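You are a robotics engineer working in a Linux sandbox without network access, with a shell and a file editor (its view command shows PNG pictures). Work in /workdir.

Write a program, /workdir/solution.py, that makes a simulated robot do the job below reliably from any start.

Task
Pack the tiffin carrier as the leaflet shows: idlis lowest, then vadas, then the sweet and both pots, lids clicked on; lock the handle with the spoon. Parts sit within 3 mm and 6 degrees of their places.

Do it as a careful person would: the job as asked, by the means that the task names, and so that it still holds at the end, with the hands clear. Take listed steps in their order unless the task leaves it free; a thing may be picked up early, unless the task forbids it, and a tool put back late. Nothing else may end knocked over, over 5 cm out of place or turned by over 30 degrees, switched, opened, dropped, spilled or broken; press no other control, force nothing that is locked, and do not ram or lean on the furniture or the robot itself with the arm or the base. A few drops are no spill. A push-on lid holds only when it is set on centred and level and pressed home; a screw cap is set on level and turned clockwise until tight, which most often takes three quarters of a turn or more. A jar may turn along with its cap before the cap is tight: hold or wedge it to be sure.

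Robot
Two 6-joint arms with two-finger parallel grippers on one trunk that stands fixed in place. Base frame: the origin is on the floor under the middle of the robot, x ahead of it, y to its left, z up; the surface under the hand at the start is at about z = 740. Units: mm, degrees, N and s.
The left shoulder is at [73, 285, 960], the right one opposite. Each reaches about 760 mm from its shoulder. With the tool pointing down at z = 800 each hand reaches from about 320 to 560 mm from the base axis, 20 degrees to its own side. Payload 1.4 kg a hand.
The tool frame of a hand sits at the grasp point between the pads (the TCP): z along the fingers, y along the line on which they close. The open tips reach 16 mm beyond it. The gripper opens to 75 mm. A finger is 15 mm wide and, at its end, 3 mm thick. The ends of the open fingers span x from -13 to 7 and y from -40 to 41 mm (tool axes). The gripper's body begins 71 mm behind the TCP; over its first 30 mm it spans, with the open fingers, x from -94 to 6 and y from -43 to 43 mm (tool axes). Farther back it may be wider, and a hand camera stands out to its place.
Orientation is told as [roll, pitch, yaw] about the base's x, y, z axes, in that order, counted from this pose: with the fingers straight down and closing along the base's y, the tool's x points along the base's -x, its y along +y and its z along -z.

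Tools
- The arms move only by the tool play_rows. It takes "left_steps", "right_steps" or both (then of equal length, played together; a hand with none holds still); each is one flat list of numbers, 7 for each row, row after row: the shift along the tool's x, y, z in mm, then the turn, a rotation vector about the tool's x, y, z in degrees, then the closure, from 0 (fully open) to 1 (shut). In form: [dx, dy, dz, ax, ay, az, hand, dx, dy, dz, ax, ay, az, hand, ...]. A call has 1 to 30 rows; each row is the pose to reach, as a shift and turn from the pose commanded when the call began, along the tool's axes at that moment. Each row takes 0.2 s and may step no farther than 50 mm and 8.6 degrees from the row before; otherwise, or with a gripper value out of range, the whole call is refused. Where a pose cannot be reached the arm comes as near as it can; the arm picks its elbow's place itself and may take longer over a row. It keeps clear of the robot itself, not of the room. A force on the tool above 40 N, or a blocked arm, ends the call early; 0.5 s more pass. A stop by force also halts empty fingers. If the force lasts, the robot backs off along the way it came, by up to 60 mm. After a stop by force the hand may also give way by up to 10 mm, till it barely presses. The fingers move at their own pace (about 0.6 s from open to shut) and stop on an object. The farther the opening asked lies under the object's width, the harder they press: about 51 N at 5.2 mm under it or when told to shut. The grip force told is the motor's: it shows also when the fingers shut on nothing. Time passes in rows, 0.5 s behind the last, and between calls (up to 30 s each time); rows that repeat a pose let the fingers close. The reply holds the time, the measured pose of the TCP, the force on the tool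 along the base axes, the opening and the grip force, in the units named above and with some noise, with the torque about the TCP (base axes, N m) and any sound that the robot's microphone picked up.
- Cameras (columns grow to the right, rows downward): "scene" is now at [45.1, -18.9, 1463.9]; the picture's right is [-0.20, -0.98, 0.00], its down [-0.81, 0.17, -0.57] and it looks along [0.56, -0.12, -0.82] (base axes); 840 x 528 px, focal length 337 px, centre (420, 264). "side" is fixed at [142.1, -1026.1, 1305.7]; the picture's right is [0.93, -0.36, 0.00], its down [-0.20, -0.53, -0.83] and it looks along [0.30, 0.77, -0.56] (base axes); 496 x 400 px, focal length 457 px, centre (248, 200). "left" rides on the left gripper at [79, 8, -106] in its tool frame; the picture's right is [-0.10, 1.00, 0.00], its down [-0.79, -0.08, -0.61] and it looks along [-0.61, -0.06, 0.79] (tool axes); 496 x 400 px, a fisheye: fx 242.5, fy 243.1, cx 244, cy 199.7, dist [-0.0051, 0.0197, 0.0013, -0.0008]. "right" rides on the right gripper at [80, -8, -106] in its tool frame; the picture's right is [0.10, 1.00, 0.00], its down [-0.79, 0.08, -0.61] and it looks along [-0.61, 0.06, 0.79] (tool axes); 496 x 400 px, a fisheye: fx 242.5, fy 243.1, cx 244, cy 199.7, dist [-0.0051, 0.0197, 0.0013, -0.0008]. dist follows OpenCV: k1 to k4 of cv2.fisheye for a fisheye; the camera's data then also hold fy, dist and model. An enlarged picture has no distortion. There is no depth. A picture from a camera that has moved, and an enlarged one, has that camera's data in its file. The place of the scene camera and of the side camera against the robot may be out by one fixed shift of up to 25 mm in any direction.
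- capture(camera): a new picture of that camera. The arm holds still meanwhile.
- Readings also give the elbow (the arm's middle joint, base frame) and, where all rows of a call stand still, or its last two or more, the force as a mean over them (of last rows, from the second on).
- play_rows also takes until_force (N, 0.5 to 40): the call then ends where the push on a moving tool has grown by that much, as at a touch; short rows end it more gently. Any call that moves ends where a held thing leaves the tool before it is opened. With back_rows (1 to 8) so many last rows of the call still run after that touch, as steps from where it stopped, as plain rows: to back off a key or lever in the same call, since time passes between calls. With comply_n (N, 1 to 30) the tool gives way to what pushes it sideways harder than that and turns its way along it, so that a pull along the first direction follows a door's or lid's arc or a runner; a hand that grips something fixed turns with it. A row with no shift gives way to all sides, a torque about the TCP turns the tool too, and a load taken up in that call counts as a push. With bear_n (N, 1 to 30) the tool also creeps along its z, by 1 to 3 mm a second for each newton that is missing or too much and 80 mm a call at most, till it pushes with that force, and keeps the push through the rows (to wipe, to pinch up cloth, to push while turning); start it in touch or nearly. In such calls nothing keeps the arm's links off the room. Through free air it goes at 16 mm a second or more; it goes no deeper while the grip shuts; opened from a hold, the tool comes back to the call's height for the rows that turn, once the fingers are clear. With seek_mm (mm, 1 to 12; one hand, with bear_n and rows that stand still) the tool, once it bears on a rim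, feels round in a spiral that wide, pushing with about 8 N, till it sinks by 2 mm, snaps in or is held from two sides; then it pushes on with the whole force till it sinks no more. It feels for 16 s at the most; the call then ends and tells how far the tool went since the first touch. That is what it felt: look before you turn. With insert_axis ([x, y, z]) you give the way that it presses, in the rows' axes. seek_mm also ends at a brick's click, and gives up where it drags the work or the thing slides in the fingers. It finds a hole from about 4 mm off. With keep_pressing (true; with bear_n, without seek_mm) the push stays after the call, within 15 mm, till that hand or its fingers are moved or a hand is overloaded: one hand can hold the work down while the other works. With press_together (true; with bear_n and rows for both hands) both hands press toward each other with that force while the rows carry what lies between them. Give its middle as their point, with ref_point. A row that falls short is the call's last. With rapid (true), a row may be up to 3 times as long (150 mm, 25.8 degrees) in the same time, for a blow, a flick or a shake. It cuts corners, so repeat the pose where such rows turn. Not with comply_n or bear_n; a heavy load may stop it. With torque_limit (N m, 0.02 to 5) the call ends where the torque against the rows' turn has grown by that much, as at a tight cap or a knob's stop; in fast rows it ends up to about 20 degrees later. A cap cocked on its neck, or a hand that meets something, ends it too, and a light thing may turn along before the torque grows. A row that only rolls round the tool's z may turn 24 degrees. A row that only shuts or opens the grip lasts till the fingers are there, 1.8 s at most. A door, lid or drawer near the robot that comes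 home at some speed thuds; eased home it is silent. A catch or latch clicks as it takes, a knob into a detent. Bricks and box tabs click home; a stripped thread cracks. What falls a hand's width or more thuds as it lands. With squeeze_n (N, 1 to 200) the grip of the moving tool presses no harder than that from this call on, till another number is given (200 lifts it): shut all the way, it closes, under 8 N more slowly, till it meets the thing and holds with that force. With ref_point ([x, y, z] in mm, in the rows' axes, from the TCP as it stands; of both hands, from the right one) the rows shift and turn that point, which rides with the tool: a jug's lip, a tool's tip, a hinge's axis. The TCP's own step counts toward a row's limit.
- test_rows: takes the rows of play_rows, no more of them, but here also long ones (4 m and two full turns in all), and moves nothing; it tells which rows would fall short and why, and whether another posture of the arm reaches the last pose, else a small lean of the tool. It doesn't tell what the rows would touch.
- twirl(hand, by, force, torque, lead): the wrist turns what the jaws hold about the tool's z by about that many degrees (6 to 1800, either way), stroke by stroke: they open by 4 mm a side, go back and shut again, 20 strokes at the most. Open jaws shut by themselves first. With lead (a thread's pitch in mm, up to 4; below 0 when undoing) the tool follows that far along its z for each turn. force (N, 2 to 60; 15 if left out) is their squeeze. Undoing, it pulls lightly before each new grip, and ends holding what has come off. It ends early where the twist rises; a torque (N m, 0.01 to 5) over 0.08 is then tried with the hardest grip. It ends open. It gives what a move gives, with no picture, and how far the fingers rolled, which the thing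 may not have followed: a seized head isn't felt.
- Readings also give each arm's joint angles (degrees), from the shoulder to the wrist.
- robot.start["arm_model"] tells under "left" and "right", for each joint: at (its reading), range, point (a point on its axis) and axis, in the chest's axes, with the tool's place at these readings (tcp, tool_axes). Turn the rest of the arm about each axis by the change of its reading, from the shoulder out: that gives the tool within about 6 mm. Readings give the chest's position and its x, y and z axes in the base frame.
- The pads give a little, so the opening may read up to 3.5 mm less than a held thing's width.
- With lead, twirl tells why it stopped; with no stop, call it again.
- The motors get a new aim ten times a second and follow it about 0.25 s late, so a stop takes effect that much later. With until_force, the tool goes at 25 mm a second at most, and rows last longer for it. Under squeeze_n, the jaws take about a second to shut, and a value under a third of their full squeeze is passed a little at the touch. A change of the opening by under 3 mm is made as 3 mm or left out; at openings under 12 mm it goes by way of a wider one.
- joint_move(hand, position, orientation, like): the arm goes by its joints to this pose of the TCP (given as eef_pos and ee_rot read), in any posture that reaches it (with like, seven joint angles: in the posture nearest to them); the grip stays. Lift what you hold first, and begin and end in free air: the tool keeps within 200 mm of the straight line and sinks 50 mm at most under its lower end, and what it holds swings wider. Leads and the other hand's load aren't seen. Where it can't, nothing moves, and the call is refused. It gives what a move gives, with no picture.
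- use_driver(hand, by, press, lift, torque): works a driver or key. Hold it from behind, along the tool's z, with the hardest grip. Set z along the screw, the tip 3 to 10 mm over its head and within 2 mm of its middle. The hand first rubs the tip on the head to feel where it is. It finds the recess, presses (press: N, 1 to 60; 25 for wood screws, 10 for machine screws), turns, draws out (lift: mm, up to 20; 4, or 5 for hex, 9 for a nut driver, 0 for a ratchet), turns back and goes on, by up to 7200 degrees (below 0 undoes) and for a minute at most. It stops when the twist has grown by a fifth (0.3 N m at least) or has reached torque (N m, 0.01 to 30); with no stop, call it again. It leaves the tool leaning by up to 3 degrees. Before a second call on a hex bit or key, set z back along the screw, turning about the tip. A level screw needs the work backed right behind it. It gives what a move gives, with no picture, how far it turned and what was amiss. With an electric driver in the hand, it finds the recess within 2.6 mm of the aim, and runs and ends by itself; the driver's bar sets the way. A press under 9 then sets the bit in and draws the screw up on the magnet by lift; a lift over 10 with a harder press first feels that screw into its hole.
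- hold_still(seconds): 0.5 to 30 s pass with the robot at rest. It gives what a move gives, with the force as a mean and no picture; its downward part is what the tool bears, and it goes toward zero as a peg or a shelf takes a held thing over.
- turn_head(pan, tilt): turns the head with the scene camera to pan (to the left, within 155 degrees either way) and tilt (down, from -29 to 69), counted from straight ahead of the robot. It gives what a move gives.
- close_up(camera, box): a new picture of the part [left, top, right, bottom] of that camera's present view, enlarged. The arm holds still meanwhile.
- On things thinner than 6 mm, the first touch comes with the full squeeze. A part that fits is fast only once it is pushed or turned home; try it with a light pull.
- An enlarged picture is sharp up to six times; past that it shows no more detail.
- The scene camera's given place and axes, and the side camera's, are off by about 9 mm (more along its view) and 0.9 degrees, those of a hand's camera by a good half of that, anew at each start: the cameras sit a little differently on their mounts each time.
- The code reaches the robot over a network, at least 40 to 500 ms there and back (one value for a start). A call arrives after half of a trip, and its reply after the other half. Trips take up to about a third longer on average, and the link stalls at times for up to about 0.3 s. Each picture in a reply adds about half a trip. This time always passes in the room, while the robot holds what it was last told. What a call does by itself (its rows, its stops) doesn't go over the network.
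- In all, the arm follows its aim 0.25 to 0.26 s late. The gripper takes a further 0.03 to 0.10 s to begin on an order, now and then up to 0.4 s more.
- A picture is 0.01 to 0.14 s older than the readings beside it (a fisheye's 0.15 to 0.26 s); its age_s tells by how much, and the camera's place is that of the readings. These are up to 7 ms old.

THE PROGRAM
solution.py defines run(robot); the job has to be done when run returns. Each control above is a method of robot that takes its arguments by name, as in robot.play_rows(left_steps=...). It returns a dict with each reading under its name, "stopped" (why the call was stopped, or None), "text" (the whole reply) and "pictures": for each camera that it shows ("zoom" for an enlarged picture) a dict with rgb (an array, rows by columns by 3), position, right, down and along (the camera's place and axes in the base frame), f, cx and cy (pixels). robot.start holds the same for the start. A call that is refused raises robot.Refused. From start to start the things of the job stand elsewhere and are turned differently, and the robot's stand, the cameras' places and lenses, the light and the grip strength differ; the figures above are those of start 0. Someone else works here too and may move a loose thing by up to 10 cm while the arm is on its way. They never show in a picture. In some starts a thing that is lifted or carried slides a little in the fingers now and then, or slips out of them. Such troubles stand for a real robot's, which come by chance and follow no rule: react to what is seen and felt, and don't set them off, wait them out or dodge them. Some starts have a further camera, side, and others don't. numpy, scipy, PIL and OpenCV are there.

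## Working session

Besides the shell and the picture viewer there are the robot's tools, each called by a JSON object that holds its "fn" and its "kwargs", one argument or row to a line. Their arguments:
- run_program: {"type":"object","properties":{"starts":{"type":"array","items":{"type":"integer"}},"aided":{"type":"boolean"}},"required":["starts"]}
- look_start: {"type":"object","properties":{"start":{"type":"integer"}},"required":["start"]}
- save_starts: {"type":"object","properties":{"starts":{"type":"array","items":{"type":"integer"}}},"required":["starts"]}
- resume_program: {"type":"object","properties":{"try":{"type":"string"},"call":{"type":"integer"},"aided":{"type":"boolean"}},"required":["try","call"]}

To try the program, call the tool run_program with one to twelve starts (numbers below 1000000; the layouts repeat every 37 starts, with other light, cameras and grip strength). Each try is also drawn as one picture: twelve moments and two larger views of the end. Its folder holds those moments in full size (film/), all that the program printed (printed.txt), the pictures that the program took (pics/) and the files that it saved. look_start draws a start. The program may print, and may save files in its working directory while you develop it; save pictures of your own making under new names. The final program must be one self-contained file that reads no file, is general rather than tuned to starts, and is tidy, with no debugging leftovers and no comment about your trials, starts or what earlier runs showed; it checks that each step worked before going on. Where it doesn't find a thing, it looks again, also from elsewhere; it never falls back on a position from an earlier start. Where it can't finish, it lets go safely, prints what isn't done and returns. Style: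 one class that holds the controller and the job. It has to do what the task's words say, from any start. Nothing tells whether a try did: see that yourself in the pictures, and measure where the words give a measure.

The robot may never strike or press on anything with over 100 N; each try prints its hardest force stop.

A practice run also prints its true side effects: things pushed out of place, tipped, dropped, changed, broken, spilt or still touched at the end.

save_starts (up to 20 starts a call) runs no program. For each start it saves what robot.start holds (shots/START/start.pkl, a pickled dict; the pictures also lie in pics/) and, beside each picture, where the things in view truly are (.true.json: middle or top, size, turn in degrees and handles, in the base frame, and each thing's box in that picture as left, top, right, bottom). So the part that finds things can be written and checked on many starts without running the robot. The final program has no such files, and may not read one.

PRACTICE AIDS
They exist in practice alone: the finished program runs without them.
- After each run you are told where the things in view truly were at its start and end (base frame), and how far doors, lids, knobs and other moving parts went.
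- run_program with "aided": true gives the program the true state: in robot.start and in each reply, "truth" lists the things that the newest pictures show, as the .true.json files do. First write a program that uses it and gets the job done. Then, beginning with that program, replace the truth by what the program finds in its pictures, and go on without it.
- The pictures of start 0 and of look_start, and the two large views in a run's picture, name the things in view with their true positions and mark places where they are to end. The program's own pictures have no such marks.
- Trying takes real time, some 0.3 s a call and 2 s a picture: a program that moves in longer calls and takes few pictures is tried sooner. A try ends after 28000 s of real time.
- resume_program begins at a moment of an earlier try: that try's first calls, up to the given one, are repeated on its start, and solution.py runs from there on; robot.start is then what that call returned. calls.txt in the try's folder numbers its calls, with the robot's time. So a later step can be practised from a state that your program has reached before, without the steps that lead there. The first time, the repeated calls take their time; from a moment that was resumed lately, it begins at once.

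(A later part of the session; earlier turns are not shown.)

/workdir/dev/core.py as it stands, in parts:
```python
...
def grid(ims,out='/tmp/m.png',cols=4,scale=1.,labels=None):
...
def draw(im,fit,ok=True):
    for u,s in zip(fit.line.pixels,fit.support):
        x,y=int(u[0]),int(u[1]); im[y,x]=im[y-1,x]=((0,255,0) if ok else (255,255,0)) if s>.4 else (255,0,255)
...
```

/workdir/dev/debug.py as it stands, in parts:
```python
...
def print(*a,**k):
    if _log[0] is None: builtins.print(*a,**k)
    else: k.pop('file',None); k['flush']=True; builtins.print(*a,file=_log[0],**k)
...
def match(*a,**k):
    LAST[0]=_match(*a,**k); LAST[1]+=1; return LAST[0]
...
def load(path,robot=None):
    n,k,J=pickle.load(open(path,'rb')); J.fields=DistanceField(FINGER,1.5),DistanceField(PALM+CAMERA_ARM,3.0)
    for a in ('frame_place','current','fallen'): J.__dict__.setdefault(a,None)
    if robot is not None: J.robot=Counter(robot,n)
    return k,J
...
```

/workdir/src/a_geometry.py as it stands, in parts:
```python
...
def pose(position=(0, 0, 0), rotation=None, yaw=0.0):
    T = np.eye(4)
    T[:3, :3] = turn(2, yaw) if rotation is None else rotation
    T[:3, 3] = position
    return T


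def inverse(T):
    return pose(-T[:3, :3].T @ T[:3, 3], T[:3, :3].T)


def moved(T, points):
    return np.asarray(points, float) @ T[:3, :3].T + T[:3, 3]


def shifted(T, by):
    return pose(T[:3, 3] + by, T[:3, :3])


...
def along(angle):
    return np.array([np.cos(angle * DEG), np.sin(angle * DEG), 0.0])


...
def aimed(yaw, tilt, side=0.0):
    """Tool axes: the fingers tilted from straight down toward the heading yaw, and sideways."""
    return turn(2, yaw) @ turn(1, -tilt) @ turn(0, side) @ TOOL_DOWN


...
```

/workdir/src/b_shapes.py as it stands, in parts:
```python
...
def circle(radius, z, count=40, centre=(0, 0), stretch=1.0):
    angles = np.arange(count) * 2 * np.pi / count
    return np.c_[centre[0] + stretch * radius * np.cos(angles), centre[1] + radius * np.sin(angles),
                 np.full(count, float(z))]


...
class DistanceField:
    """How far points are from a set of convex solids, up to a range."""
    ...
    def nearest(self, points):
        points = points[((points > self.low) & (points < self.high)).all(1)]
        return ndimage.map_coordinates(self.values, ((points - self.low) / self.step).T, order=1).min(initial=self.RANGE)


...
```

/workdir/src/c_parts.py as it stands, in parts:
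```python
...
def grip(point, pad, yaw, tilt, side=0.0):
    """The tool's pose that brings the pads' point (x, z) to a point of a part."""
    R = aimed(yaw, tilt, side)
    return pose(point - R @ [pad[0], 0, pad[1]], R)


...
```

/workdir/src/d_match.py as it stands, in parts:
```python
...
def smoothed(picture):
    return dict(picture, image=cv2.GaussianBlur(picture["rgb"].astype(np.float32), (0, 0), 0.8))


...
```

```bash
cd /workdir; cat runs/016_start0/solution.py | cut -c1-330; grep -v -E '^      (~|#[0-9]+ (settle|travel))' runs/016_start0/log.txt | cut -c1-200 | head -90
```

```text
exec(open('/workdir/dev/debug.py').read())
def extra(J):
    h='left'; arm=J.arms[h]; R=J.robot
    def still(n=1):
        for _ in range(n):
            J.take_in(R.hold_still(seconds=0.5)); print('       hold',arm.gap,J.reply[h+'_finger_force'])
    J.make_way(h)
    for thing,seq in ((J.loose('idli')[1],(1,2,3,3.5,5,2,2)),(J.loose('vada')[2],(2,3.5,2)),(J.loose('idli')[2],(45,))):
        g=grip(11*UP,(2,13.5),0,10); T=pose(thing.position,yaw=0)@g
        if thing.kind=='vada': T=pose(thing.position,yaw=45)@g
        else: T=pose(thing.position,yaw=-45)@g
        J.travel(h,raised(T,45)); J.set_gap(h,64,squeeze_n=200); J.look_at(h,thing)
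        T[:3,3]=thing.position+T[:3,:3]@inverse(g)[:3,3]*-1
        J.reach(h,raised(T,20)); J.look_at(h,thing); T[:3,3]=thing.position+T[:3,:3]@inverse(g)[:3,3]*-1
        J.reach(h,T,step=4)
        for k,f in enumerate(seq):
            J.set_gap(h,0,squeeze_n=f); still(2)
            if k==0: print(J.reply['text']); J.look_at(h,thing)
            J.set_gap(h,54)
        J.look_at(h,thing)
        J.glide(h,raised(T,60))
    # touch test
    for tilt,xy in ((0,(450,230)),(35,(470,220))):
        T=pose((*xy,TABLE+25),aimed(0,tilt)); J.set_gap(h,0,squeeze_n=10); J.travel(h,raised(T,50)); J.reach(h,T)
        for k in range(2):
            J.glide(h,raised(T,-30),step=1.5,until_force=4)
            print('touch',tilt,'lowest',moved(arm.pose,gripper_corners(0))[:,2].min()-TABLE,J.reply[h+'_wrist_force'])
            J.reach(h,T,within=2)
        J.glide(h,raised(T,50))

def run(robot): debug_run(robot,'014_start0/ck3.pkl',3,extra)
END call 105 t 0 real 0
      #110 gap left 64 {'squeeze_n': 200} -> 64.4 F 0.1
      #123 gap left 0 {'squeeze_n': 1} -> 46.8 F 1.7
       hold 46.8 1.5
       hold 46.8 1.8
time: 236.5
left_eef_pos: [371.5, 73.2, 771.7]
left_ee_rot: [-0.2, -8.6, -43.0]
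left_wrist_force: [-0.4, 0.1, -0.5]
left_mean force: [-0.3, -0.05, -0.03]
left_ft_torque: [0.03, 0.02, 0.0]
left_finger_gap: 46.8
left_finger_force: 1.8
left_joint angles: [36.3, 39.6, 0.0, 100.1, 31.8, 88.8, -6.6]
left_elbow: [212.1, 189.1, 1163.9]
right_eef_pos: [82.5, -545.1, 1018.0]
right_ee_rot: [0.2, -16.3, -85.0]
right_wrist_force: [1.1, -0.5, 0.3]
right_mean force: [0.2, -0.11, 0.19]
right_ft_torque: [0.0, 0.03, 0.0]
right_finger_gap: 18.6
right_finger_force: 0.0
right_joint angles: [-84.8, -10.4, 0.0, 104.7, 69.4, 89.8, 0.1]
right_elbow: [58.1, -272.0, 1220.0]
chest position: [0.1, 0.0, 960.0]
chest axes: [[1.0, 0.0, 0.0], [0.0, 1.0, 0.0], [0.0, 0.0, 1.0]]
head pan, tilt: [-15.0, 55.0]
      #127 gap left 54 {} -> 53.8 F 0.0
      #128 gap left 0 {'squeeze_n': 2} -> 45.6 F 4.2
       hold 45.6 4.4
       hold 45.6 4.4
      #131 gap left 54 {} -> 53.6 F 0.0
      #132 gap left 0 {'squeeze_n': 3} -> 44.6 F 8.7
       hold 45.0 6.1
       hold 45.0 6.6
      #135 gap left 54 {} -> 54.0 F 0.1
      #136 gap left 0 {'squeeze_n': 3.5} -> 45.4 F 5.6
       hold 45.4 4.9
       hold 45.4 4.7
      #139 gap left 54 {} -> 54.4 F 0.1
      #140 gap left 0 {'squeeze_n': 5} -> 46.0 F 3.1
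       hold 46.0 3.8
       hold 46.0 3.5
      #143 gap left 54 {} -> 54.0 F 0.0
      #144 gap left 0 {'squeeze_n': 2} -> 45.8 F 3.3
       hold 45.8 3.8
       hold 45.8 3.4
      #147 gap left 54 {} -> 54.0 F 0.1
      #148 gap left 0 {'squeeze_n': 2} -> 44.8 F 8.2
       hold 44.4 8.3
       hold 45.2 6.0
      #151 gap left 54 {} -> 54.0 F 0.0
      #155 gap left 64 {'squeeze_n': 200} -> 64.0 F 0.0
      #167 gap left 0 {'squeeze_n': 2} -> 46.8 F 2.7
       hold 46.8 1.5
       hold 46.8 2.2
time: 294.7
left_eef_pos: [289.4, 148.2, 770.2]
left_ee_rot: [1.1, -10.3, 46.5]
left_wrist_force: [0.5, -0.1, -1.0]
left_mean force: [-0.04, -0.08, -0.1]
left_ft_torque: [-0.02, 0.0, 0.01]
left_finger_gap: 46.8
left_finger_force: 2.2
left_joint angles: [30.9, 21.0, 0.0, 132.0, 25.8, 100.3, 77.4]
left_elbow: [158.1, 241.0, 1206.9]
right_eef_pos: [82.4, -544.6, 1017.9]
right_ee_rot: [0.2, -16.2, -85.0]
right_wrist_force: [0.0, -0.5, -0.3]
right_mean force: [0.18, 0.2, 0.13]
right_ft_torque: [-0.03, 0.02, -0.02]
right_finger_gap: 18.6
right_finger_force: 0.1
right_joint angles: [-84.9, -10.5, 0.0, 104.9, 69.4, 89.8, 0.1]
right_elbow: [58.1, -272.0, 1220.0]
chest position: [0.1, 0.0, 960.0]
chest axes: [[1.0, 0.0, 0.0], [0.0, 1.0, 0.0], [0.0, 0.0, 1.0]]
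head pan, tilt: [-15.0, 55.0]
      #171 gap left 54 {} -> 53.6 F 0.1
      #172 gap left 0 {'squeeze_n': 3.5} -> 45.6 F 4.6
       hold 45.6 4.8
       hold 45.6 4.7
      #175 gap left 54 {} -> 53.6 F 0.1
      #176 gap left 0 {'squeeze_n': 2} -> 46.8 F 1.0
       hold 46.8 1.4
       hold 46.8 1.5
      #179 gap left 54 {} -> 54.0 F 0.1
      #183 gap left 64 {'squeeze_n': 200} -> 64.0 F 0.1
      #193 gap left 0 {'squeeze_n': 45} -> 37.6 F 37.6
       hold 34.4 34.9
```

```bash
cd /workdir; cat > dev/t_direct.py <<'EOF'
exec(open('/workdir/dev/core.py').read())
from scipy.optimize import minimize
F=DistanceField(FINGER,1.0),DistanceField(PALM+CAMERA_ARM,2.0)
def obstacles(level,others,kind):
    fl=BASE_FLOOR+level*TIN_PITCH
    pts=[moved(pose(),SHAPES['frame'].skin), np.vstack([circle(56.3,z+fl,160) for z in np.arange(52,3,-3)])]
    for o in others: pts.append(SHAPES[kind].skin+o+[0,0,fl])
    return np.vstack(pts),fl
def room(T,gap,pts):
    l=moved(inverse(T),pts)
    return F[0].nearest(np.c_[l[:,0],np.abs(l[:,1])-gap/2,l[:,2]]), F[1].nearest(l)
def table(level,spot,others,d,gap,sidemax=16,kind='idli',h=11):
    pts,fl=obstacles(level,others,kind)
    print('level',level,'spot',spot[:2],'chord',d,'gap',gap,'others',len(others))
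    for yaw in range(-180,180,15):
        row=[]
        for tilt in (-10,0,10,20,30,40,50):
            best=(-99,0,0)
            for side in range(-sidemax,sidemax+1,4):
                R=aimed(yaw,tilt,side)
                for sh in ((-d,0,d) if d else (0,)):
                    px=(2 if sh>=0 else -2)
                    T=shifted(grip(spot+[0,0,fl+h],(px,12.5),yaw,tilt,side),-sh*along(yaw))
                    a,b=room(T,gap,pts); best=max(best,(min(a,b-1),side,sh))
            row.append(best)
        if max(row)[0]>-1.5: print('%5d'%yaw,' '.join('%5.1f(%3d,%2d)'%b for b in row),flush=True)
table(0,FRONT_RIGHT,[FRONT_LEFT],0,50.5)
table(0,FRONT_RIGHT,[FRONT_LEFT],9,49)
EOF
time python dev/t_direct.py
```

```text
level 0 spot [ 26. -15.] chord 0 gap 50.5 others 1
 -120  -3.1(  4, 0)  -1.2(  0, 0)  -1.0(  0, 0)  -4.1( 16, 0)  -7.7( 16, 0)  -8.0(  4, 0)  -8.0(  0, 0)
 -105  -4.6( -8, 0)  -1.4( -4, 0)  -3.5( 16, 0)  -2.4( 16, 0)  -2.3( 16, 0)  -3.9( 16, 0)  -6.5( 12, 0)
  -60  -5.1( -8, 0)  -5.3(  8, 0)  -4.4( 12, 0)  -2.7( 12, 0)  -0.9( 12, 0)  -1.9( 12, 0)  -2.2(  8, 0)
  -30  -6.1( 16, 0)  -8.0( -4, 0)  -8.0(  4, 0)  -8.0( -4, 0)  -8.0( -4, 0)  -5.5( -8, 0)  -0.6( -4, 0)
  -15  -8.0(  0, 0)  -9.0( 16, 0)  -8.4( 12, 0)  -8.0( -4, 0)  -8.0( -4, 0)   0.7(-12, 0)  -1.9(-12, 0)
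   45  -8.0( 16, 0)  -8.0( -8, 0)  -8.0( -8, 0)  -8.0( 16, 0)  -8.0( 16, 0)  -1.3( 16, 0)  -1.3( 12, 0)
   60  -8.0( 16, 0)  -7.6(-16, 0)  -7.7(-16, 0)  -8.0(  4, 0)  -8.0(  4, 0)  -1.0(  4, 0)  -1.1(  8, 0)
level 0 spot [ 26. -15.] chord 9 gap 49 others 1
 -165  -3.5(-16, 0)  -3.5(-16, 9)  -3.4(-16, 9)  -1.3( 16,-9)  -8.0( 16, 9)  -8.0(-12,-9)  -8.0( 16, 9)
 -105  -2.0( -4, 9)  -1.3( -4,-9)  -1.4( -4,-9)  -1.4( 16, 9)  -1.9( 16, 0)  -3.4( 16,-9)  -5.0( 16, 9)
  -90  -3.2( -8, 0)  -2.2( -4,-9)  -2.5( 16, 9)  -0.8( 12, 9)  -1.1( 12, 9)  -2.6( 16, 0)  -3.8( 16, 0)
  -60  -4.4(  0,-9)  -5.1(  8, 9)  -2.8( 12, 9)  -2.1( 12, 9)  -0.3( 12, 0)  -1.7( 12, 0)  -1.8(  8, 0)
  -30  -5.0( 16,-9)  -8.0( -4, 0)  -8.0(  4, 0)  -8.0( -4, 9)  -8.0( -4, 9)  -1.9(-12, 9)  -0.6( -4, 0)
  -15  -8.0(  0, 9)  -8.7(-16,-9)  -8.4( 12,-9)  -8.0( -4, 0)  -6.2( -4, 9)   1.0(-12, 9)  -1.8(-12, 0)
   30  -8.0( 16, 9)  -8.0( 16,-9)  -8.0( 16, 9)  -8.0( 16, 9)  -2.4( -8, 9)  -1.4( 16,-9)  -1.1( 16,-9)
   45  -8.0( 16, 9)  -8.0( -8, 9)  -8.0( -4, 9)  -8.0( 16, 0)  -4.6(  0, 9)  -1.0( 16,-9)  -0.9( 12,-9)
   60  -7.8(-16,-9)  -7.6(-16, 9)  -7.7(-16, 0)  -8.0(  4, 0)  -5.5(-16, 9)  -1.5(  8, 0)  -1.2(  8,-9)
   75  -4.0(-16, 9)  -2.8(-16, 9)  -1.2(-16,-9)  -1.8(-16,-9)  -2.7(-16,-9)  -1.6(  8, 9)  -1.9( 16, 0)
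  120  -2.2( -8, 9)  -0.7(-12, 9)  -2.0(-12, 0)  -2.2(-12,-9)  -3.7(-12,-9)  -5.0(-12,-9)  -5.0(-12,-9)
  135  -2.5(  4, 0)  -0.5(  4,-9)  -5.3(  0,-9)  -5.0(-12, 0)  -4.5(-12,-9)  -4.8(-12, 9)  -4.8(-12, 9)
  165  -8.0(-12, 9)  -3.5(  0, 9)  -1.3(  0,-9)  -4.3(  0,-9)  -7.7(-12,-9)  -8.2(-16,-9)  -8.0(  0, 9)
real	0m27.160s
user	0m26.279s
sys	0m0.837s
```

```bash
cd /workdir; cat > dev/t_direct2.py <<'EOF'
exec(open('/workdir/dev/t_direct.py').read().split('def table')[0])
def best_at(pts,fl,spot,gap,tilts,sidemax):
    best=(-99,0,0,0)
    near=pts[np.linalg.norm(pts[:,:2]-spot[:2],axis=1)<200]
    for yaw in range(60,131,10):
        for tilt in tilts:
            for side in range(-sidemax,sidemax+1,4):
                T=grip(spot+[0,0,fl+11],(1.5,12.5),yaw,tilt,side); a,b=room(T,gap,near); best=max(best,(min(a,b-1),yaw,tilt,side))
    return best
for others in ([],[FRONT_LEFT]):
  for tilts,sm in (((10,15,20),12),((25,30,35,40),12),((25,30,35,40),4)):
    pts,fl=obstacles(0,others,'idli'); print('others',len(others),'tilts',tilts,'side',sm)
    for y in (20,15,10,5,0,-5,-10,-15):
        print('%4d'%y,' '.join('%4.1f(%3d %2d %3d)'%best_at(pts,fl,np.array([x,y,2.5]),51,tilts,sm) if not others or np.hypot(x+26,y+15)>48 else ' '*16 for x in (8,12,15,18,21)),flush=True)
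EOF
time python dev/t_direct2.py
```

```text
others 0 tilts (10, 15, 20) side 12
  20  2.2(110 20 -12)  0.8(100 20 -12)  0.2( 90 20 -12) -1.2( 90 20 -12) -1.8( 80 20 -12)
  15  3.8(100 20  -8)  4.0(100 20 -12)  2.4(110 20 -12)  1.1( 80 20 -12) -0.5( 80 20 -12)
  10  6.7(100 20  -8)  6.1(100 20 -12)  5.1(100 20 -12)  3.0(100 20 -12)  0.9(100 20 -12)
   5  7.4( 90 20  -8)  6.9( 90 20  -8)  7.4( 90 20 -12)  4.9( 90 20 -12)  2.7( 90 20 -12)
   0  7.4( 90 20  -8)  7.1( 90 15  -8)  7.3( 90 15 -12)  5.5( 80 20 -12)  2.7( 90 15 -12)
  -5  7.4( 90 15  -8)  7.2(100 10  -8)  7.2( 80 15 -12)  5.5(100 10 -12)  2.9(100 10 -12)
 -10  7.4( 90 10  -8)  6.8(100 10  -8)  6.4( 90 10 -12)  4.4(100 10 -12)  2.6(110 10 -12)
 -15  6.1( 90 10  -8)  5.8( 80 10 -12)  4.3(100 10 -12)  2.7(100 10 -12)  1.5(110 10 -12)
others 0 tilts (25, 30, 35, 40) side 12
  20  7.0( 80 35  -4)  6.4(100 35 -12)  5.5( 90 35 -12)  5.2( 80 40 -12)  3.3( 80 40 -12)
  15  7.8(100 30  -8)  6.5(100 30 -12)  6.2( 90 30 -12)  6.3( 80 35 -12)  4.3( 70 35 -12)
  10  7.4( 90 25  -8)  7.5( 80 30  -8)  7.0( 90 25 -12)  6.4( 80 30 -12)  3.6( 80 30 -12)
   5  7.2( 90 25  -8)  7.3( 80 25  -8)  6.6( 90 25 -12)  6.0( 80 25 -12)  3.4( 80 25 -12)
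   0  5.2( 90 25  -8)  5.0( 80 25  -8)  5.7( 80 25 -12)  3.6( 80 25 -12)  1.6( 80 25 -12)
  -5  4.2( 80 25  -8)  3.9( 80 25 -12)  3.3( 70 25 -12)  1.4( 80 25 -12)  0.0( 80 25 -12)
 -10  2.1( 80 25  -8)  2.6( 70 25 -12)  1.4( 70 25 -12) -0.5( 70 25 -12) -1.5( 80 25 -12)
 -15  0.5( 70 25 -12) -0.1( 70 25 -12) -1.0( 80 25 -12) -1.7(110 25 -12) -2.6( 60 40  12)
others 0 tilts (25, 30, 35, 40) side 4
  20  7.0( 80 35  -4)  5.1( 80 35  -4)  2.3( 80 35  -4) -0.5( 70 40  -4) -3.3( 70 30  -4)
  15  7.7( 80 30  -4)  4.3( 80 30  -4)  1.4( 80 30  -4) -1.5( 80 25  -4) -4.4( 80 30  -4)
  10  7.1( 90 25  -4)  3.8( 90 25  -4)  0.9( 90 25  -4) -2.1( 90 25  -4) -5.0( 90 25  -4)
   5  6.1( 80 25  -4)  3.0( 90 25  -4)  0.9( 90 25  -4) -2.1( 90 25  -4) -5.0( 90 25  -4)
   0  4.6( 80 25  -4)  1.7( 80 25  -4) -0.2( 90 25  -4) -2.0( 90 25  -4) -5.0( 90 30  -4)
  -5  2.3(110 25  -4)  0.3( 80 25  -4) -1.8( 90 25  -4) -2.4( 90 25  -4) -5.0( 90 25  -4)
 -10  1.0(110 25  -4) -0.7(110 25  -4) -2.2( 90 25  -4) -2.8( 90 25  -4) -4.9(100 35  -4)
 -15 -0.6(100 25  -4) -1.8(110 25  -4) -2.3(120 25  -4) -3.3(110 25  -4) -3.2( 60 40   4)
others 1 tilts (10, 15, 20) side 12
  20  0.4( 80 20  -4)  0.8(100 20 -12)  0.2( 90 20 -12) -1.2( 90 20 -12) -1.8( 80 20 -12)
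  15                   2.4( 80 20  -8)  1.9( 90 20 -12)  1.1( 80 20 -12) -0.5( 80 20 -12)
  10                                    3.1( 70 20  -8)  2.9( 80 20 -12)  0.7( 90 20 -12)
   5                                                     3.9( 70 20 -12)  1.2( 70 20 -12)
   0                                                                     -0.2( 70 15 -12)
  -5                                                                     -1.1( 80 10 -12)
 -10                                                                                     
 -15                                                                                     
others 1 tilts (25, 30, 35, 40) side 12
  20  6.4( 80 35  -4)  5.5( 80 35  -8)  4.9( 80 35  -8)  5.2( 80 40 -12)  3.3( 80 40 -12)
  15                   5.1( 80 25  -8)  4.5( 80 30  -8)  4.7( 80 30 -12)  4.3( 70 35 -12)
  10                                    4.0( 70 30  -8)  3.7( 70 25 -12)  3.2( 70 30 -12)
   5                                                     3.0( 70 25 -12)  1.5( 70 25 -12)
   0                                                                     -0.1( 70 25 -12)
  -5                                                                     -2.1( 70 25 -12)
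 -10                                                                                     
 -15                                                                                     
others 1 tilts (25, 30, 35, 40) side 4
  20  6.4( 80 35  -4)  5.1( 80 35  -4)  2.3( 80 35  -4) -0.5( 70 40  -4) -3.3( 70 30  -4)
  15                   4.1( 80 30  -4)  1.4( 80 30  -4) -1.5( 80 25  -4) -4.4( 80 30  -4)
  10                                    0.6( 80 30  -4) -2.1( 90 25  -4) -5.0( 90 25  -4)
   5                                                    -2.1( 90 25  -4) -5.0( 90 25  -4)
   0                                                                     -5.0( 90 30  -4)
  -5                                                                     -5.0( 90 25  -4)
 -10                                                                                     
 -15                                                                                     
real	1m44.325s
user	1m42.566s
sys	0m0.941s
```

```bash
cd /workdir; cat runs/018_start0/solution.py | cut -c1-260; cat dev/fric.py | cut -c1-220; ls runs/018_start0 runs/019_start0 runs/020_start0; cat runs/020_start0/solution.py | cut -c1-220 | head -30
```

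```text
exec(open('/workdir/dev/core.py').read())
def run(robot):
    J=TiffinPacker(robot); L=[]; rng=np.random.default_rng(1)
    def go(qs,tag):
        rows={}
        for h in HANDS:
            aims=[shifted(arm_chain(q[h])[0],SHOULDER[h]) for q in qs]
            rows[h+'_steps']=np.ravel([np.r_[to_vector(inverse(J.command[h])@a),0] for a in aims]).tolist(); J.command[h]=aims[-1]
        r=robot.play_rows(**rows); J.take_in(r); log(qs,tag)
    def log(qs,tag):
        r=J.reply
        L.append(dict(tag=tag,t=r['time'],stopped=r['stopped'],cmd={h:np.array([q[h] for q in qs]) for h in HANDS},read={h:J.arms[h].read.copy() for h in HANDS},
            F={h:r[h+'_wrist_force'] for h in HANDS},raw={h:r[h+'_joint angles'] if h+'_joint angles' in r else None for h in HANDS}))
    cur={h:J.arms[h].read.copy() for h in HANDS}
    for k,(rad,yaw,tilt) in enumerate(((530,15,32),(400,-30,15),(520,60,28))):
        rad=rad-(30 if k==2 else 0)
        base={h:joints_for(from_polar([0,rad,30,yaw,tilt,0])) for h in HANDS}
        go([{h:cur[h]+(base[h]-cur[h])*s for h in HANDS} for s in np.linspace(0,1,29)[1:]]+[base],f'{k}move')
        at=lambda d:{h:base[h]+d for h in HANDS}
        J.take_in(robot.hold_still(seconds=3)); log([base],f'{k}hold')
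        d=np.zeros(6); sg=np.array([1,1,-1,1,1,1.])
        for s in [1]*10+[-1]*20+[1]*16:
            d=d+0.15*s*sg; go([at(d)],f'{k}ramp')
        J.take_in(robot.hold_still(seconds=3)); log([at(d)],f'{k}hold')
        for i in range(36):
            n=(1,1,3,6)[i%4]; e=np.clip(0.5*d+rng.normal(size=6)*1.1,-2.2,2.2)
            go([at(d+(e-d)*(j+1)/n) for j in range(n)],f'{k}rand{n}'); d=e
        for i in range(12):
            e=np.clip(rng.normal(size=6)*0.7,-1.5,1.5); amps=([.8,-.7,.6,-.5,.4,-.3,0],[.8,.8,-.7,-.7,.6,.6,-.5,-.5,.4,.4,-.3,-.3,0])[i%2]
            go([at(e+a*sg) for a in amps],f'{k}dither{i%2}'); d=e
        cur=at(d)
    pickle.dump(L,open('fric.pkl','wb')); print(list(J.reply))
import sys; sys.path.insert(0,'/workdir/dev')
exec(open('/workdir/dev/kinfit.py').read().split('arms=[')[0])
for run in ('009_start1','009_start2','009_start4','009_start6','004_start0'):
    L=[e for e in pickle.load(open(f'/workdir/runs/{run}/log.pkl','rb')) if e['kind'] in('go','jm')]
    for h in HANDS:
        M=[e for e in L if e['h']==h]
        if len(M)<10: continue
        qc=np.array([joints_for(h,e['cmd']) for e in M]); qr=np.array([joints_for(h,read_pose(e['r'],h)) for e in M]); tau=np.array([torques(h,q) for q in qr])
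        dq=np.diff(qc,axis=0); er=(qr-qc)[1:]; tau=tau[1:]; s=''
        for j in range(6):
            ok=np.abs(dq[:,j])>2
            if ok.sum()<5: continue
            A=np.c_[np.sign(dq[ok,j]),np.ones(ok.sum()),tau[ok,j]*(j>0)]; x=np.linalg.lstsq(A,er[ok,j],rcond=None)[0]
            s+=f' | {x[0]:.2f} {x[1]:.2f} {x[2]:.2f} ~{np.std(A@x-er[ok,j]):.2f}'
        print(run[4:],h[0],s)
    if run=='004_start0':
        for a,b in list(zip(dq,er))[-26:]: print(a,b)
runs/018_start0:
calls.txt
film
film.png
fric.pkl
pics
printed.txt
solution.py

runs/019_start0:
calls.txt
film
film.png
fric.pkl
pics
printed.txt
solution.py

runs/020_start0:
calls.txt
film
film.png
pics
printed.txt
solution.py
exec(open('/workdir/dev/core.py').read())
def run(robot):
    J=TiffinPacker(robot); h='right'
    def go(q):
        c=joints_for(shifted(J.command[h],-SHOULDER[h])); n=int(np.abs(q-c).sum()/7)+2
        J.play(h,[shifted(arm_chain(c+(q-c)*s)[0],SHOULDER[h]) for s in list(np.linspace(0,1,n)[1:])+[1,1]])
        print(q,'->',J.arms[h].read-q,J.reply[h+'_wrist_force'],[l[:200] for l in J.reply['text'].split('\n') if not any(w in l for w in ('left','right_','time','chest','head','truth','allow'))])
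    for q in ([-4,50.7,29,87,25,-61],[-4,50.7,29,78,25,-61],[-4,50.7,29,72,25,-61],[-4,50.7,29,87,0,0],[-4,50.7,29,87,0,-61],[-4,50.7,29,87,-25,61],[-4,35,45,87,0,0],[-4,35,45,87,25,-61],[-4,20,65,87,25,-61],[-4,20,65,87
        go(np.array(q,float))
```

```bash
cd /workdir; cat > dev/fr6.py <<'EOF'
exec(open('/workdir/dev/core.py').read())
for run in sorted(glob.glob('/workdir/runs/01[89]*/fric.pkl')):
    L=pickle.load(open(run,'rb')); print(run.split('/')[-2],sorted(set(e['tag'][1:] for e in L)))
    for h in HANDS:
      for k in '012':
        M=[(a,b) for a,b in zip(L,L[1:]) if b['tag'].startswith(k+'rand')]
        if not M: continue
        dq=np.array([b['read'][h]-a['read'][h] for a,b in M]); er=np.array([b['read'][h]-b['cmd'][h][-1] for a,b in M]); s=''; res=np.zeros_like(er)
        for j in range(6):
            ok=np.abs(dq[:,j])>0.15
            A=np.c_[np.sign(dq[ok,j]),np.ones(ok.sum())]; x=np.linalg.lstsq(A,er[ok,j],rcond=None)[0]
            s+=f' | {x[0]:5.2f} {x[1]:5.2f} ~{np.std(A@x-er[ok,j]):.2f}'
        print(' ',h[0],k,s)
EOF
python dev/fr6.py; sed -n 1,30p runs/019_start0/solution.py | tail -14 | cut -c1-250
```

```text
018_start0 ['dither0', 'dither1', 'hold', 'move', 'ramp', 'rand1', 'rand3', 'rand6']
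  l 0  | -0.12  0.01 ~0.08 | -0.29  0.21 ~0.32 |  0.19 -0.09 ~0.48 | -0.03  0.13 ~0.45 | -0.20 -0.00 ~0.16 | -0.17  0.03 ~0.15
  l 1  | -0.14  0.03 ~0.08 | -0.28  0.12 ~0.22 | -0.03 -0.17 ~0.24 | -0.14  0.16 ~0.23 | -0.16  0.01 ~0.13 | -0.18  0.08 ~0.14
  l 2  | -0.12 -0.01 ~0.09 |  0.07 -0.07 ~0.79 |  0.85  0.15 ~1.27 |  0.38 -0.02 ~0.84 | -0.19 -0.00 ~0.15 | -0.19  0.04 ~0.16
  r 0  | -0.13  0.06 ~0.09 | -0.25 -0.02 ~0.23 |  0.14  0.17 ~0.33 |  0.00 -0.10 ~0.25 | -0.17 -0.04 ~0.15 | -0.24  0.03 ~0.13
  r 1  | -0.13  0.05 ~0.09 | -0.32  0.02 ~0.24 | -0.02 -0.06 ~0.25 | -0.08  0.06 ~0.23 | -0.17 -0.05 ~0.15 | -0.16  0.07 ~0.16
  r 2  | -0.18  0.02 ~0.10 |  0.06 -0.23 ~0.71 |  0.63  0.52 ~1.19 |  0.32 -7.97 ~0.84 | -0.16 -0.03 ~0.16 | -0.21 -0.01 ~0.16
018_start10 ['dither0', 'dither1', 'hold', 'move', 'ramp', 'rand1', 'rand3', 'rand6']
  l 0  | -0.18  0.00 ~0.11 | -0.19 -0.06 ~0.39 |  0.07  0.28 ~0.67 |  0.06 -0.08 ~0.43 | -0.18 -0.04 ~0.17 | -0.15 -0.01 ~0.12
  l 1  | -0.13  0.00 ~0.14 | -0.30  0.10 ~0.21 |  0.01 -0.15 ~0.26 | -0.09  0.12 ~0.23 | -0.24 -0.05 ~0.16 | -0.20 -0.03 ~0.09
  l 2  | -0.11  0.03 ~0.12 | -0.27 -0.20 ~0.73 |  0.42  0.58 ~1.46 |  0.01 -4.30 ~0.93 | -0.23 -0.08 ~0.15 | -0.18 -0.07 ~0.19
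  r 0  | -0.15  0.00 ~0.09 | -0.37  0.16 ~0.46 |  0.28  0.04 ~0.65 |  0.07  0.04 ~0.47 | -0.19 -0.03 ~0.17 | -0.18  0.08 ~0.14
  r 1  | -0.16 -0.01 ~0.14 | -0.27  0.06 ~0.26 |  0.06 -0.03 ~0.35 | -0.07  0.04 ~0.31 | -0.20  0.04 ~0.16 | -0.16  0.04 ~0.15
  r 2  | -0.12 -0.04 ~0.11 | -0.14 -0.12 ~0.93 |  0.88 -0.07 ~1.43 | -0.01 -6.40 ~0.90 | -0.17 -0.02 ~0.10 | -0.15 -0.01 ~0.16
018_start13 ['dither0', 'dither1', 'hold', 'move', 'ramp', 'rand1', 'rand3', 'rand6']
  l 0  | -0.12  0.08 ~0.09 | -0.22  0.02 ~0.25 |  0.08 -0.05 ~0.51 | -0.02  0.02 ~0.40 | -0.17 -0.02 ~0.11 | -0.18 -0.04 ~0.12
  l 1  | -0.16  0.03 ~0.10 | -0.27  0.15 ~0.20 | -0.04 -0.06 ~0.26 | -0.05  0.06 ~0.23 | -0.19  0.01 ~0.12 | -0.17 -0.01 ~0.14
  l 2  | -0.13  0.01 ~0.09 | -0.18 -0.16 ~0.71 |  0.82  0.68 ~1.18 |  0.28 -0.27 ~0.82 | -0.19 -0.06 ~0.14 | -0.14  0.03 ~0.15
  r 0  | -0.09  0.01 ~0.08 | -0.14  0.27 ~0.33 |  0.10 -0.16 ~0.45 | -0.09  0.15 ~0.34 | -0.25 -0.02 ~0.11 | -0.17  0.02 ~0.15
  r 1  | -0.12  0.02 ~0.12 | -0.33  0.15 ~0.21 | -0.07 -0.20 ~0.28 | -0.11  0.13 ~0.27 | -0.22  0.02 ~0.19 | -0.18  0.04 ~0.17
  r 2  | -0.12 -0.07 ~0.09 | -0.12 -0.22 ~0.80 |  0.81  0.56 ~1.34 |  0.36 -0.37 ~0.89 | -0.19 -0.00 ~0.16 | -0.12 -0.04 ~0.15
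019_start0 ['_0', '_1', '_2', '_3', '_4', '_5', '_6', '_7', '_8', 'ove']
019_start10 ['_0', '_1', '_2', '_3', '_4', '_5', '_6', '_7', '_8', 'ove']
    P=[(A,[0,0]),(A,f),(A,np.repeat(f,2)),(A,[1,-.7,.45,-.2,0]),(.75*A,[1,-.9,.8,-.7,.6,-.5,.4,-.3,0]),(1.5*A,[1,-.8,.65,-.5,.4,-.3,.2,0]),(np.abs(A),f),(1.5*A,[1,-.5,0]),(A,[1,-.9,.8,-.7,.6,-.5,.4,-.3,.2,-.1,0,0])]
    first=True
    for k,(rad,yaw,tilt) in enumerate(((520,15,34),(400,-30,15),(280,60,30))):
        base=joints_for(from_polar([0,rad,30,yaw,tilt,0]))
        if first:
            for h in HANDS: J.play(h,[shifted(arm_chain(J.arms[h].read+(base-J.arms[h].read)*s)[0],SHOULDER[h]) for s in np.linspace(0,1,16)[1:]])
            first=False
        else: go([cur+(base-cur)*s for s in np.linspace(0,1,29)[1:]],'move')
        cur=base
        for i in range(8):
            for p,(a,f) in enumerate(P):
                e=joints_for(from_polar(np.array([0,rad,30,yaw,tilt,0])+rng.uniform(-1,1,6)*[.8,5,8,1,1,1]))
                go([(cur+e)/2,e]+[e+a*x for x in f],f'{k}_{p}'); cur=e
    pickle.dump(L,open('fric.pkl','wb'))
```

```bash
cd /workdir; cat > dev/dumps.py <<'EOF'
exec(open('/workdir/dev/core.py').read())
def load_dump(f):
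    out=[]
    with open(f,'rb') as fh:
        lens=pickle.load(fh); lens['rgb']=cv2.imdecode(lens.pop('png'),1)
        while True:
            try: out.append(pickle.load(fh))
            except EOFError: break
    return smoothed(lens),out
def dumps(pat,kind=None,camera=None):
    for f in sorted(glob.glob(f'/workdir/runs/{pat}*/dbg/*.pkl'),key=lambda f:(f.split('/')[-3],int(f.split('/')[-1][:-4]))):
        lens,ms=load_dump(f)
        for m in ms:
            if (kind is None or m['kind']==kind) and (camera is None or m['camera'] in camera): yield f.split('/')[-3][4:]+'/'+f.split('/')[-1][:-4],lens,m
def crop(im,fit,pad=25,size=330):
    lo=np.maximum(fit.line.pixels.min(0)-pad,0); hi=fit.line.pixels.max(0)+pad; c=(lo+hi)/2; h=max((hi-lo).max()/2,40)
    M=np.array([[size/2/h,0,size/2-c[0]*size/2/h],[0,size/2/h,size/2-c[1]*size/2/h]])
    o=cv2.warpAffine(im,M,(size,size),flags=cv2.INTER_CUBIC)
    return o,M
def overlay(lens,fit,size=330,dots=True):
    o,M=crop(lens['rgb'],fit,size=size)
    if dots:
        for u,s in list(zip((fit.line.pixels-.5)@M[:,:2].T+M[:,2],fit.support))[::2]:
            cv2.circle(o,(int(u[0]*8),int(u[1]*8)),7,(0,255,0) if s>.4 else (255,0,255),-1,cv2.LINE_AA,3)
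    return o
EOF
cat > /tmp/a.py <<'EOF'
exec(open('/workdir/dev/dumps.py').read())
ims=[];lab=[]
for name,lens,m in dumps('017','idli'):
    if lens.get('model')=='fisheye' or m['camera']=='scene': continue
    f=match(lens,SHAPES['idli'],m['T'],m['prior'],m['screens'])
    if f is None or f.line.share<.3: continue
    ims.append(overlay(lens,f,240)); lab.append(f'{name} {f.score:.2f}')
print(len(ims)); k=max(1,len(ims)//24)
grid(ims[::k][:24],cols=8,labels=lab[::k])
EOF
python /tmp/a.py
```

```text
76
```

View /tmp/m.png

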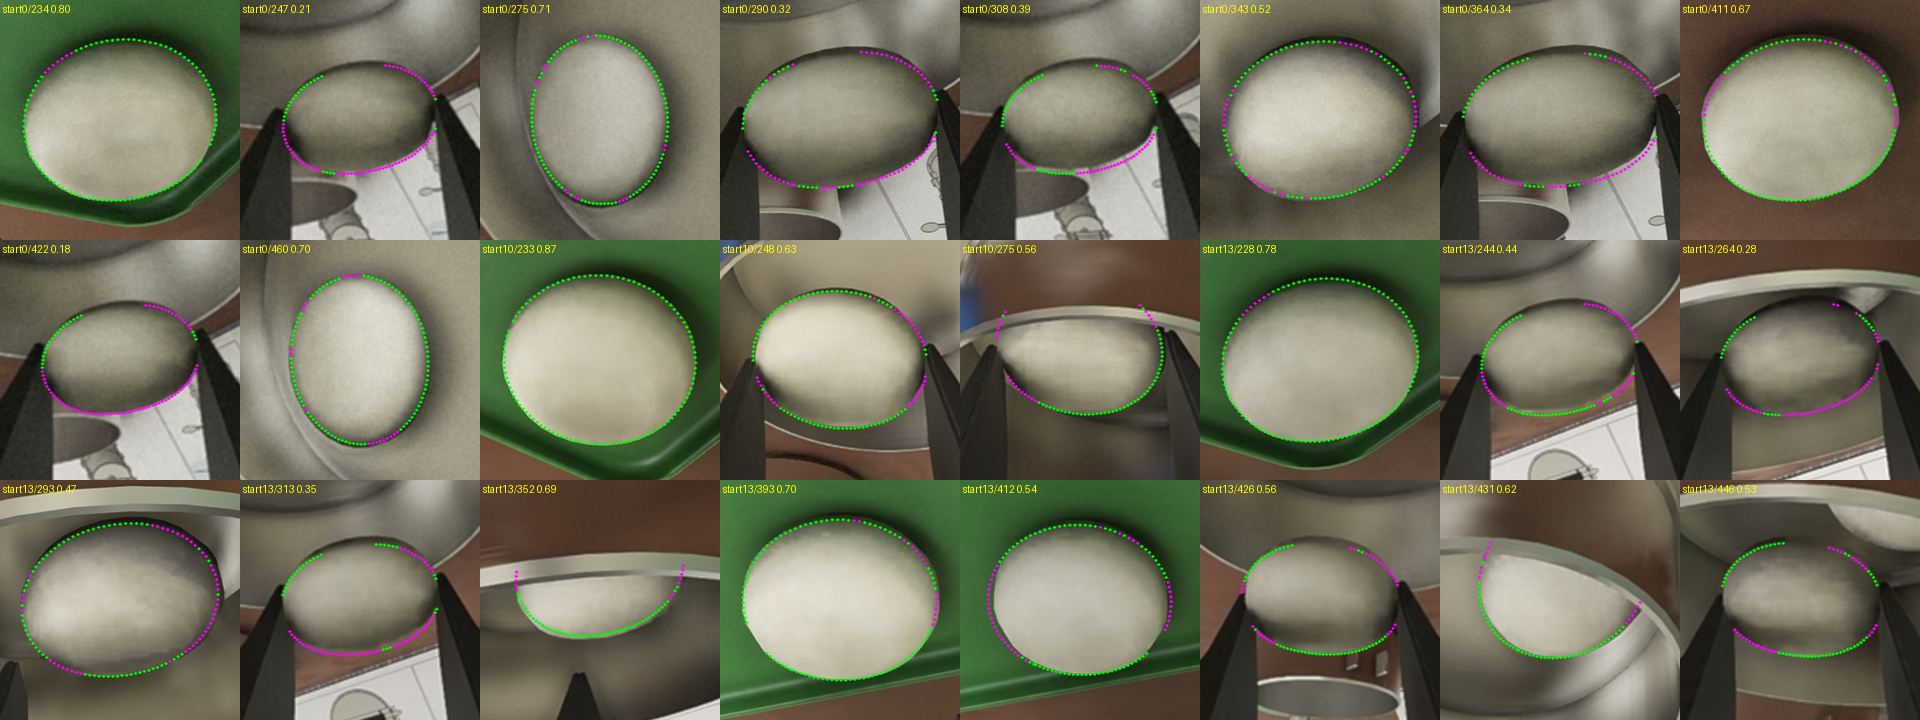

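```bash
cd /workdir; python - <<'EOF'
import re,glob
for f in sorted(glob.glob('runs/01[4-7]*/log.txt')):
    last={'left':75,'right':75}; sq={'left':200,'right':200}; out=[]
    for l in open(f):
        m=re.search(r"gap (\w+) (\d+) (\{.*\}) -> ([\d.]+) F ([\d.]+)",l)
        if m:
            h=m[1]; o=eval(m[3]); sq[h]=o.get('squeeze_n',sq[h])
            if 5<int(m[2])<last[h]-1.5: out.append(f"{last[h]:.0f}>{m[2]}:{m[4]}(s{sq[h]:.0f})")
            last[h]=float(m[4])
    print(f[5:17],' '.join(out))
EOF
cat > /tmp/a.py <<'EOF'
exec(open('/workdir/dev/dumps.py').read())
ims=[];lab=[]
for name,lens,m in dumps('017','tin'):
    if lens.get('model')=='fisheye' or m['camera']!='right': continue
    if np.linalg.norm(m['T'][:3,3])>200: continue
    f=match(lens,SHAPES['tin'],m['T'],m['prior'],m['screens'])
    if f is None or f.line.share<.3: continue
    o=lens['rgb'].copy(); draw(o,f); ims.append(o); lab.append(f'{name} {f.score:.2f}')
print(len(ims),lab); k=max(1,len(ims)//12)
grid(ims[::k][:12],cols=4,labels=lab[::k])
EOF
python /tmp/a.py
```

```text
014_start0/l 75>18:18.4(s200) 75>18:18.0(s200) 72>64:64.0(s200) 62>42:42.8(s4)
015_start0/l 75>26:25.6(s200) 75>64:64.4(s200)
016_start0/l 75>64:64.4(s200)
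017_start0/l 75>18:18.4(s200) 75>18:18.0(s200) 72>26:26.4(s200) 72>26:26.0(s200) 32>26:25.6(s40) 64>46:45.8(s6) 53>46:45.4(s6) 53>46:45.2(s6) 64>46:45.8(s6)
017_start10/ 75>18:18.5(s200) 75>18:18.2(s200) 72>42:42.0(s200) 72>26:26.2(s200) 32>26:25.5(s40) 64>46:45.5(s6)
017_start13/ 75>18:18.5(s200) 75>18:18.1(s200) 72>42:42.0(s200) 72>26:25.6(s200) 31>26:25.6(s40) 64>46:45.1(s6) 53>46:44.5(s6) 64>46:45.4(s6) 51>45:45.4(s6) 51>44:45.4(s6) 64>46:45.4(s6) 51>45:44.3(s6) 51>44:42.2(s6)
017_start5/l 75>18:17.7(s200) 75>18:17.6(s200) 72>26:26.1(s200) 31>26:25.7(s40)
69 ['start0/62 0.73', 'start0/66 0.75', 'start0/71 0.72', 'start0/81 0.66', 'start0/84 0.56', 'start0/93 0.63', 'start0/152 0.90', 'start0/156 0.79', 'start0/161 0.59', 'start0/165 0.40', 'start0/174 0.40', 'start0/180 0.41', 'start0/190 0.40', 'start0/200 0.43', 'start0/208 0.43', 'start0/215 0.52', 'start10/126 0.83', 'start10/135 0.83', 'start10/139 0.64', 'start10/143 0.60', 'start10/179 0.73', 'start10/185 0.64', 'start10/189 0.88', 'start10/196 0.73', 'start10/204 0.80', 'start10/211 0.85', 'start10/221 0.75', 'start13/146 0.88', 'start13/150 0.90', 'start13/161 0.84', 'start13/165 0.50', 'start13/174 0.52', 'start13/178 0.50', 'start13/188 0.51', 'start13/193 0.50', 'start13/201 0.48', 'start13/211 0.64', 'start5/65 0.82', 'start5/71 0.77', 'start5/73 0.68', 'start5/134 0.82', 'start5/137 0.86', 'start5/142 0.69', 'start5/146 0.55', 'start5/153 0.49', 'start5/158 0.51', 'start5/176 0.50', 'start5/185 0.47', 'start5/194 0.47', 'start5/203 0.49', 'start5/222 0.46', 'start5/227 0.51', 'start5/235 0.49', 'start5/242 0.51', 'start5/258 0.63', 'start5/268 0.82', 'start5/293 0.81', 'start5/296 0.88', 'start5/302 0.66', 'start5/306 0.57', 'start5/315 0.50', 'start5/320 0.48', 'start5/325 0.48', 'start5/338 0.41', 'start5/343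 0.44', 'start5/351 0.56', 'start5/370 0.45', 'start5/376 0.44', 'start5/385 0.46']
```

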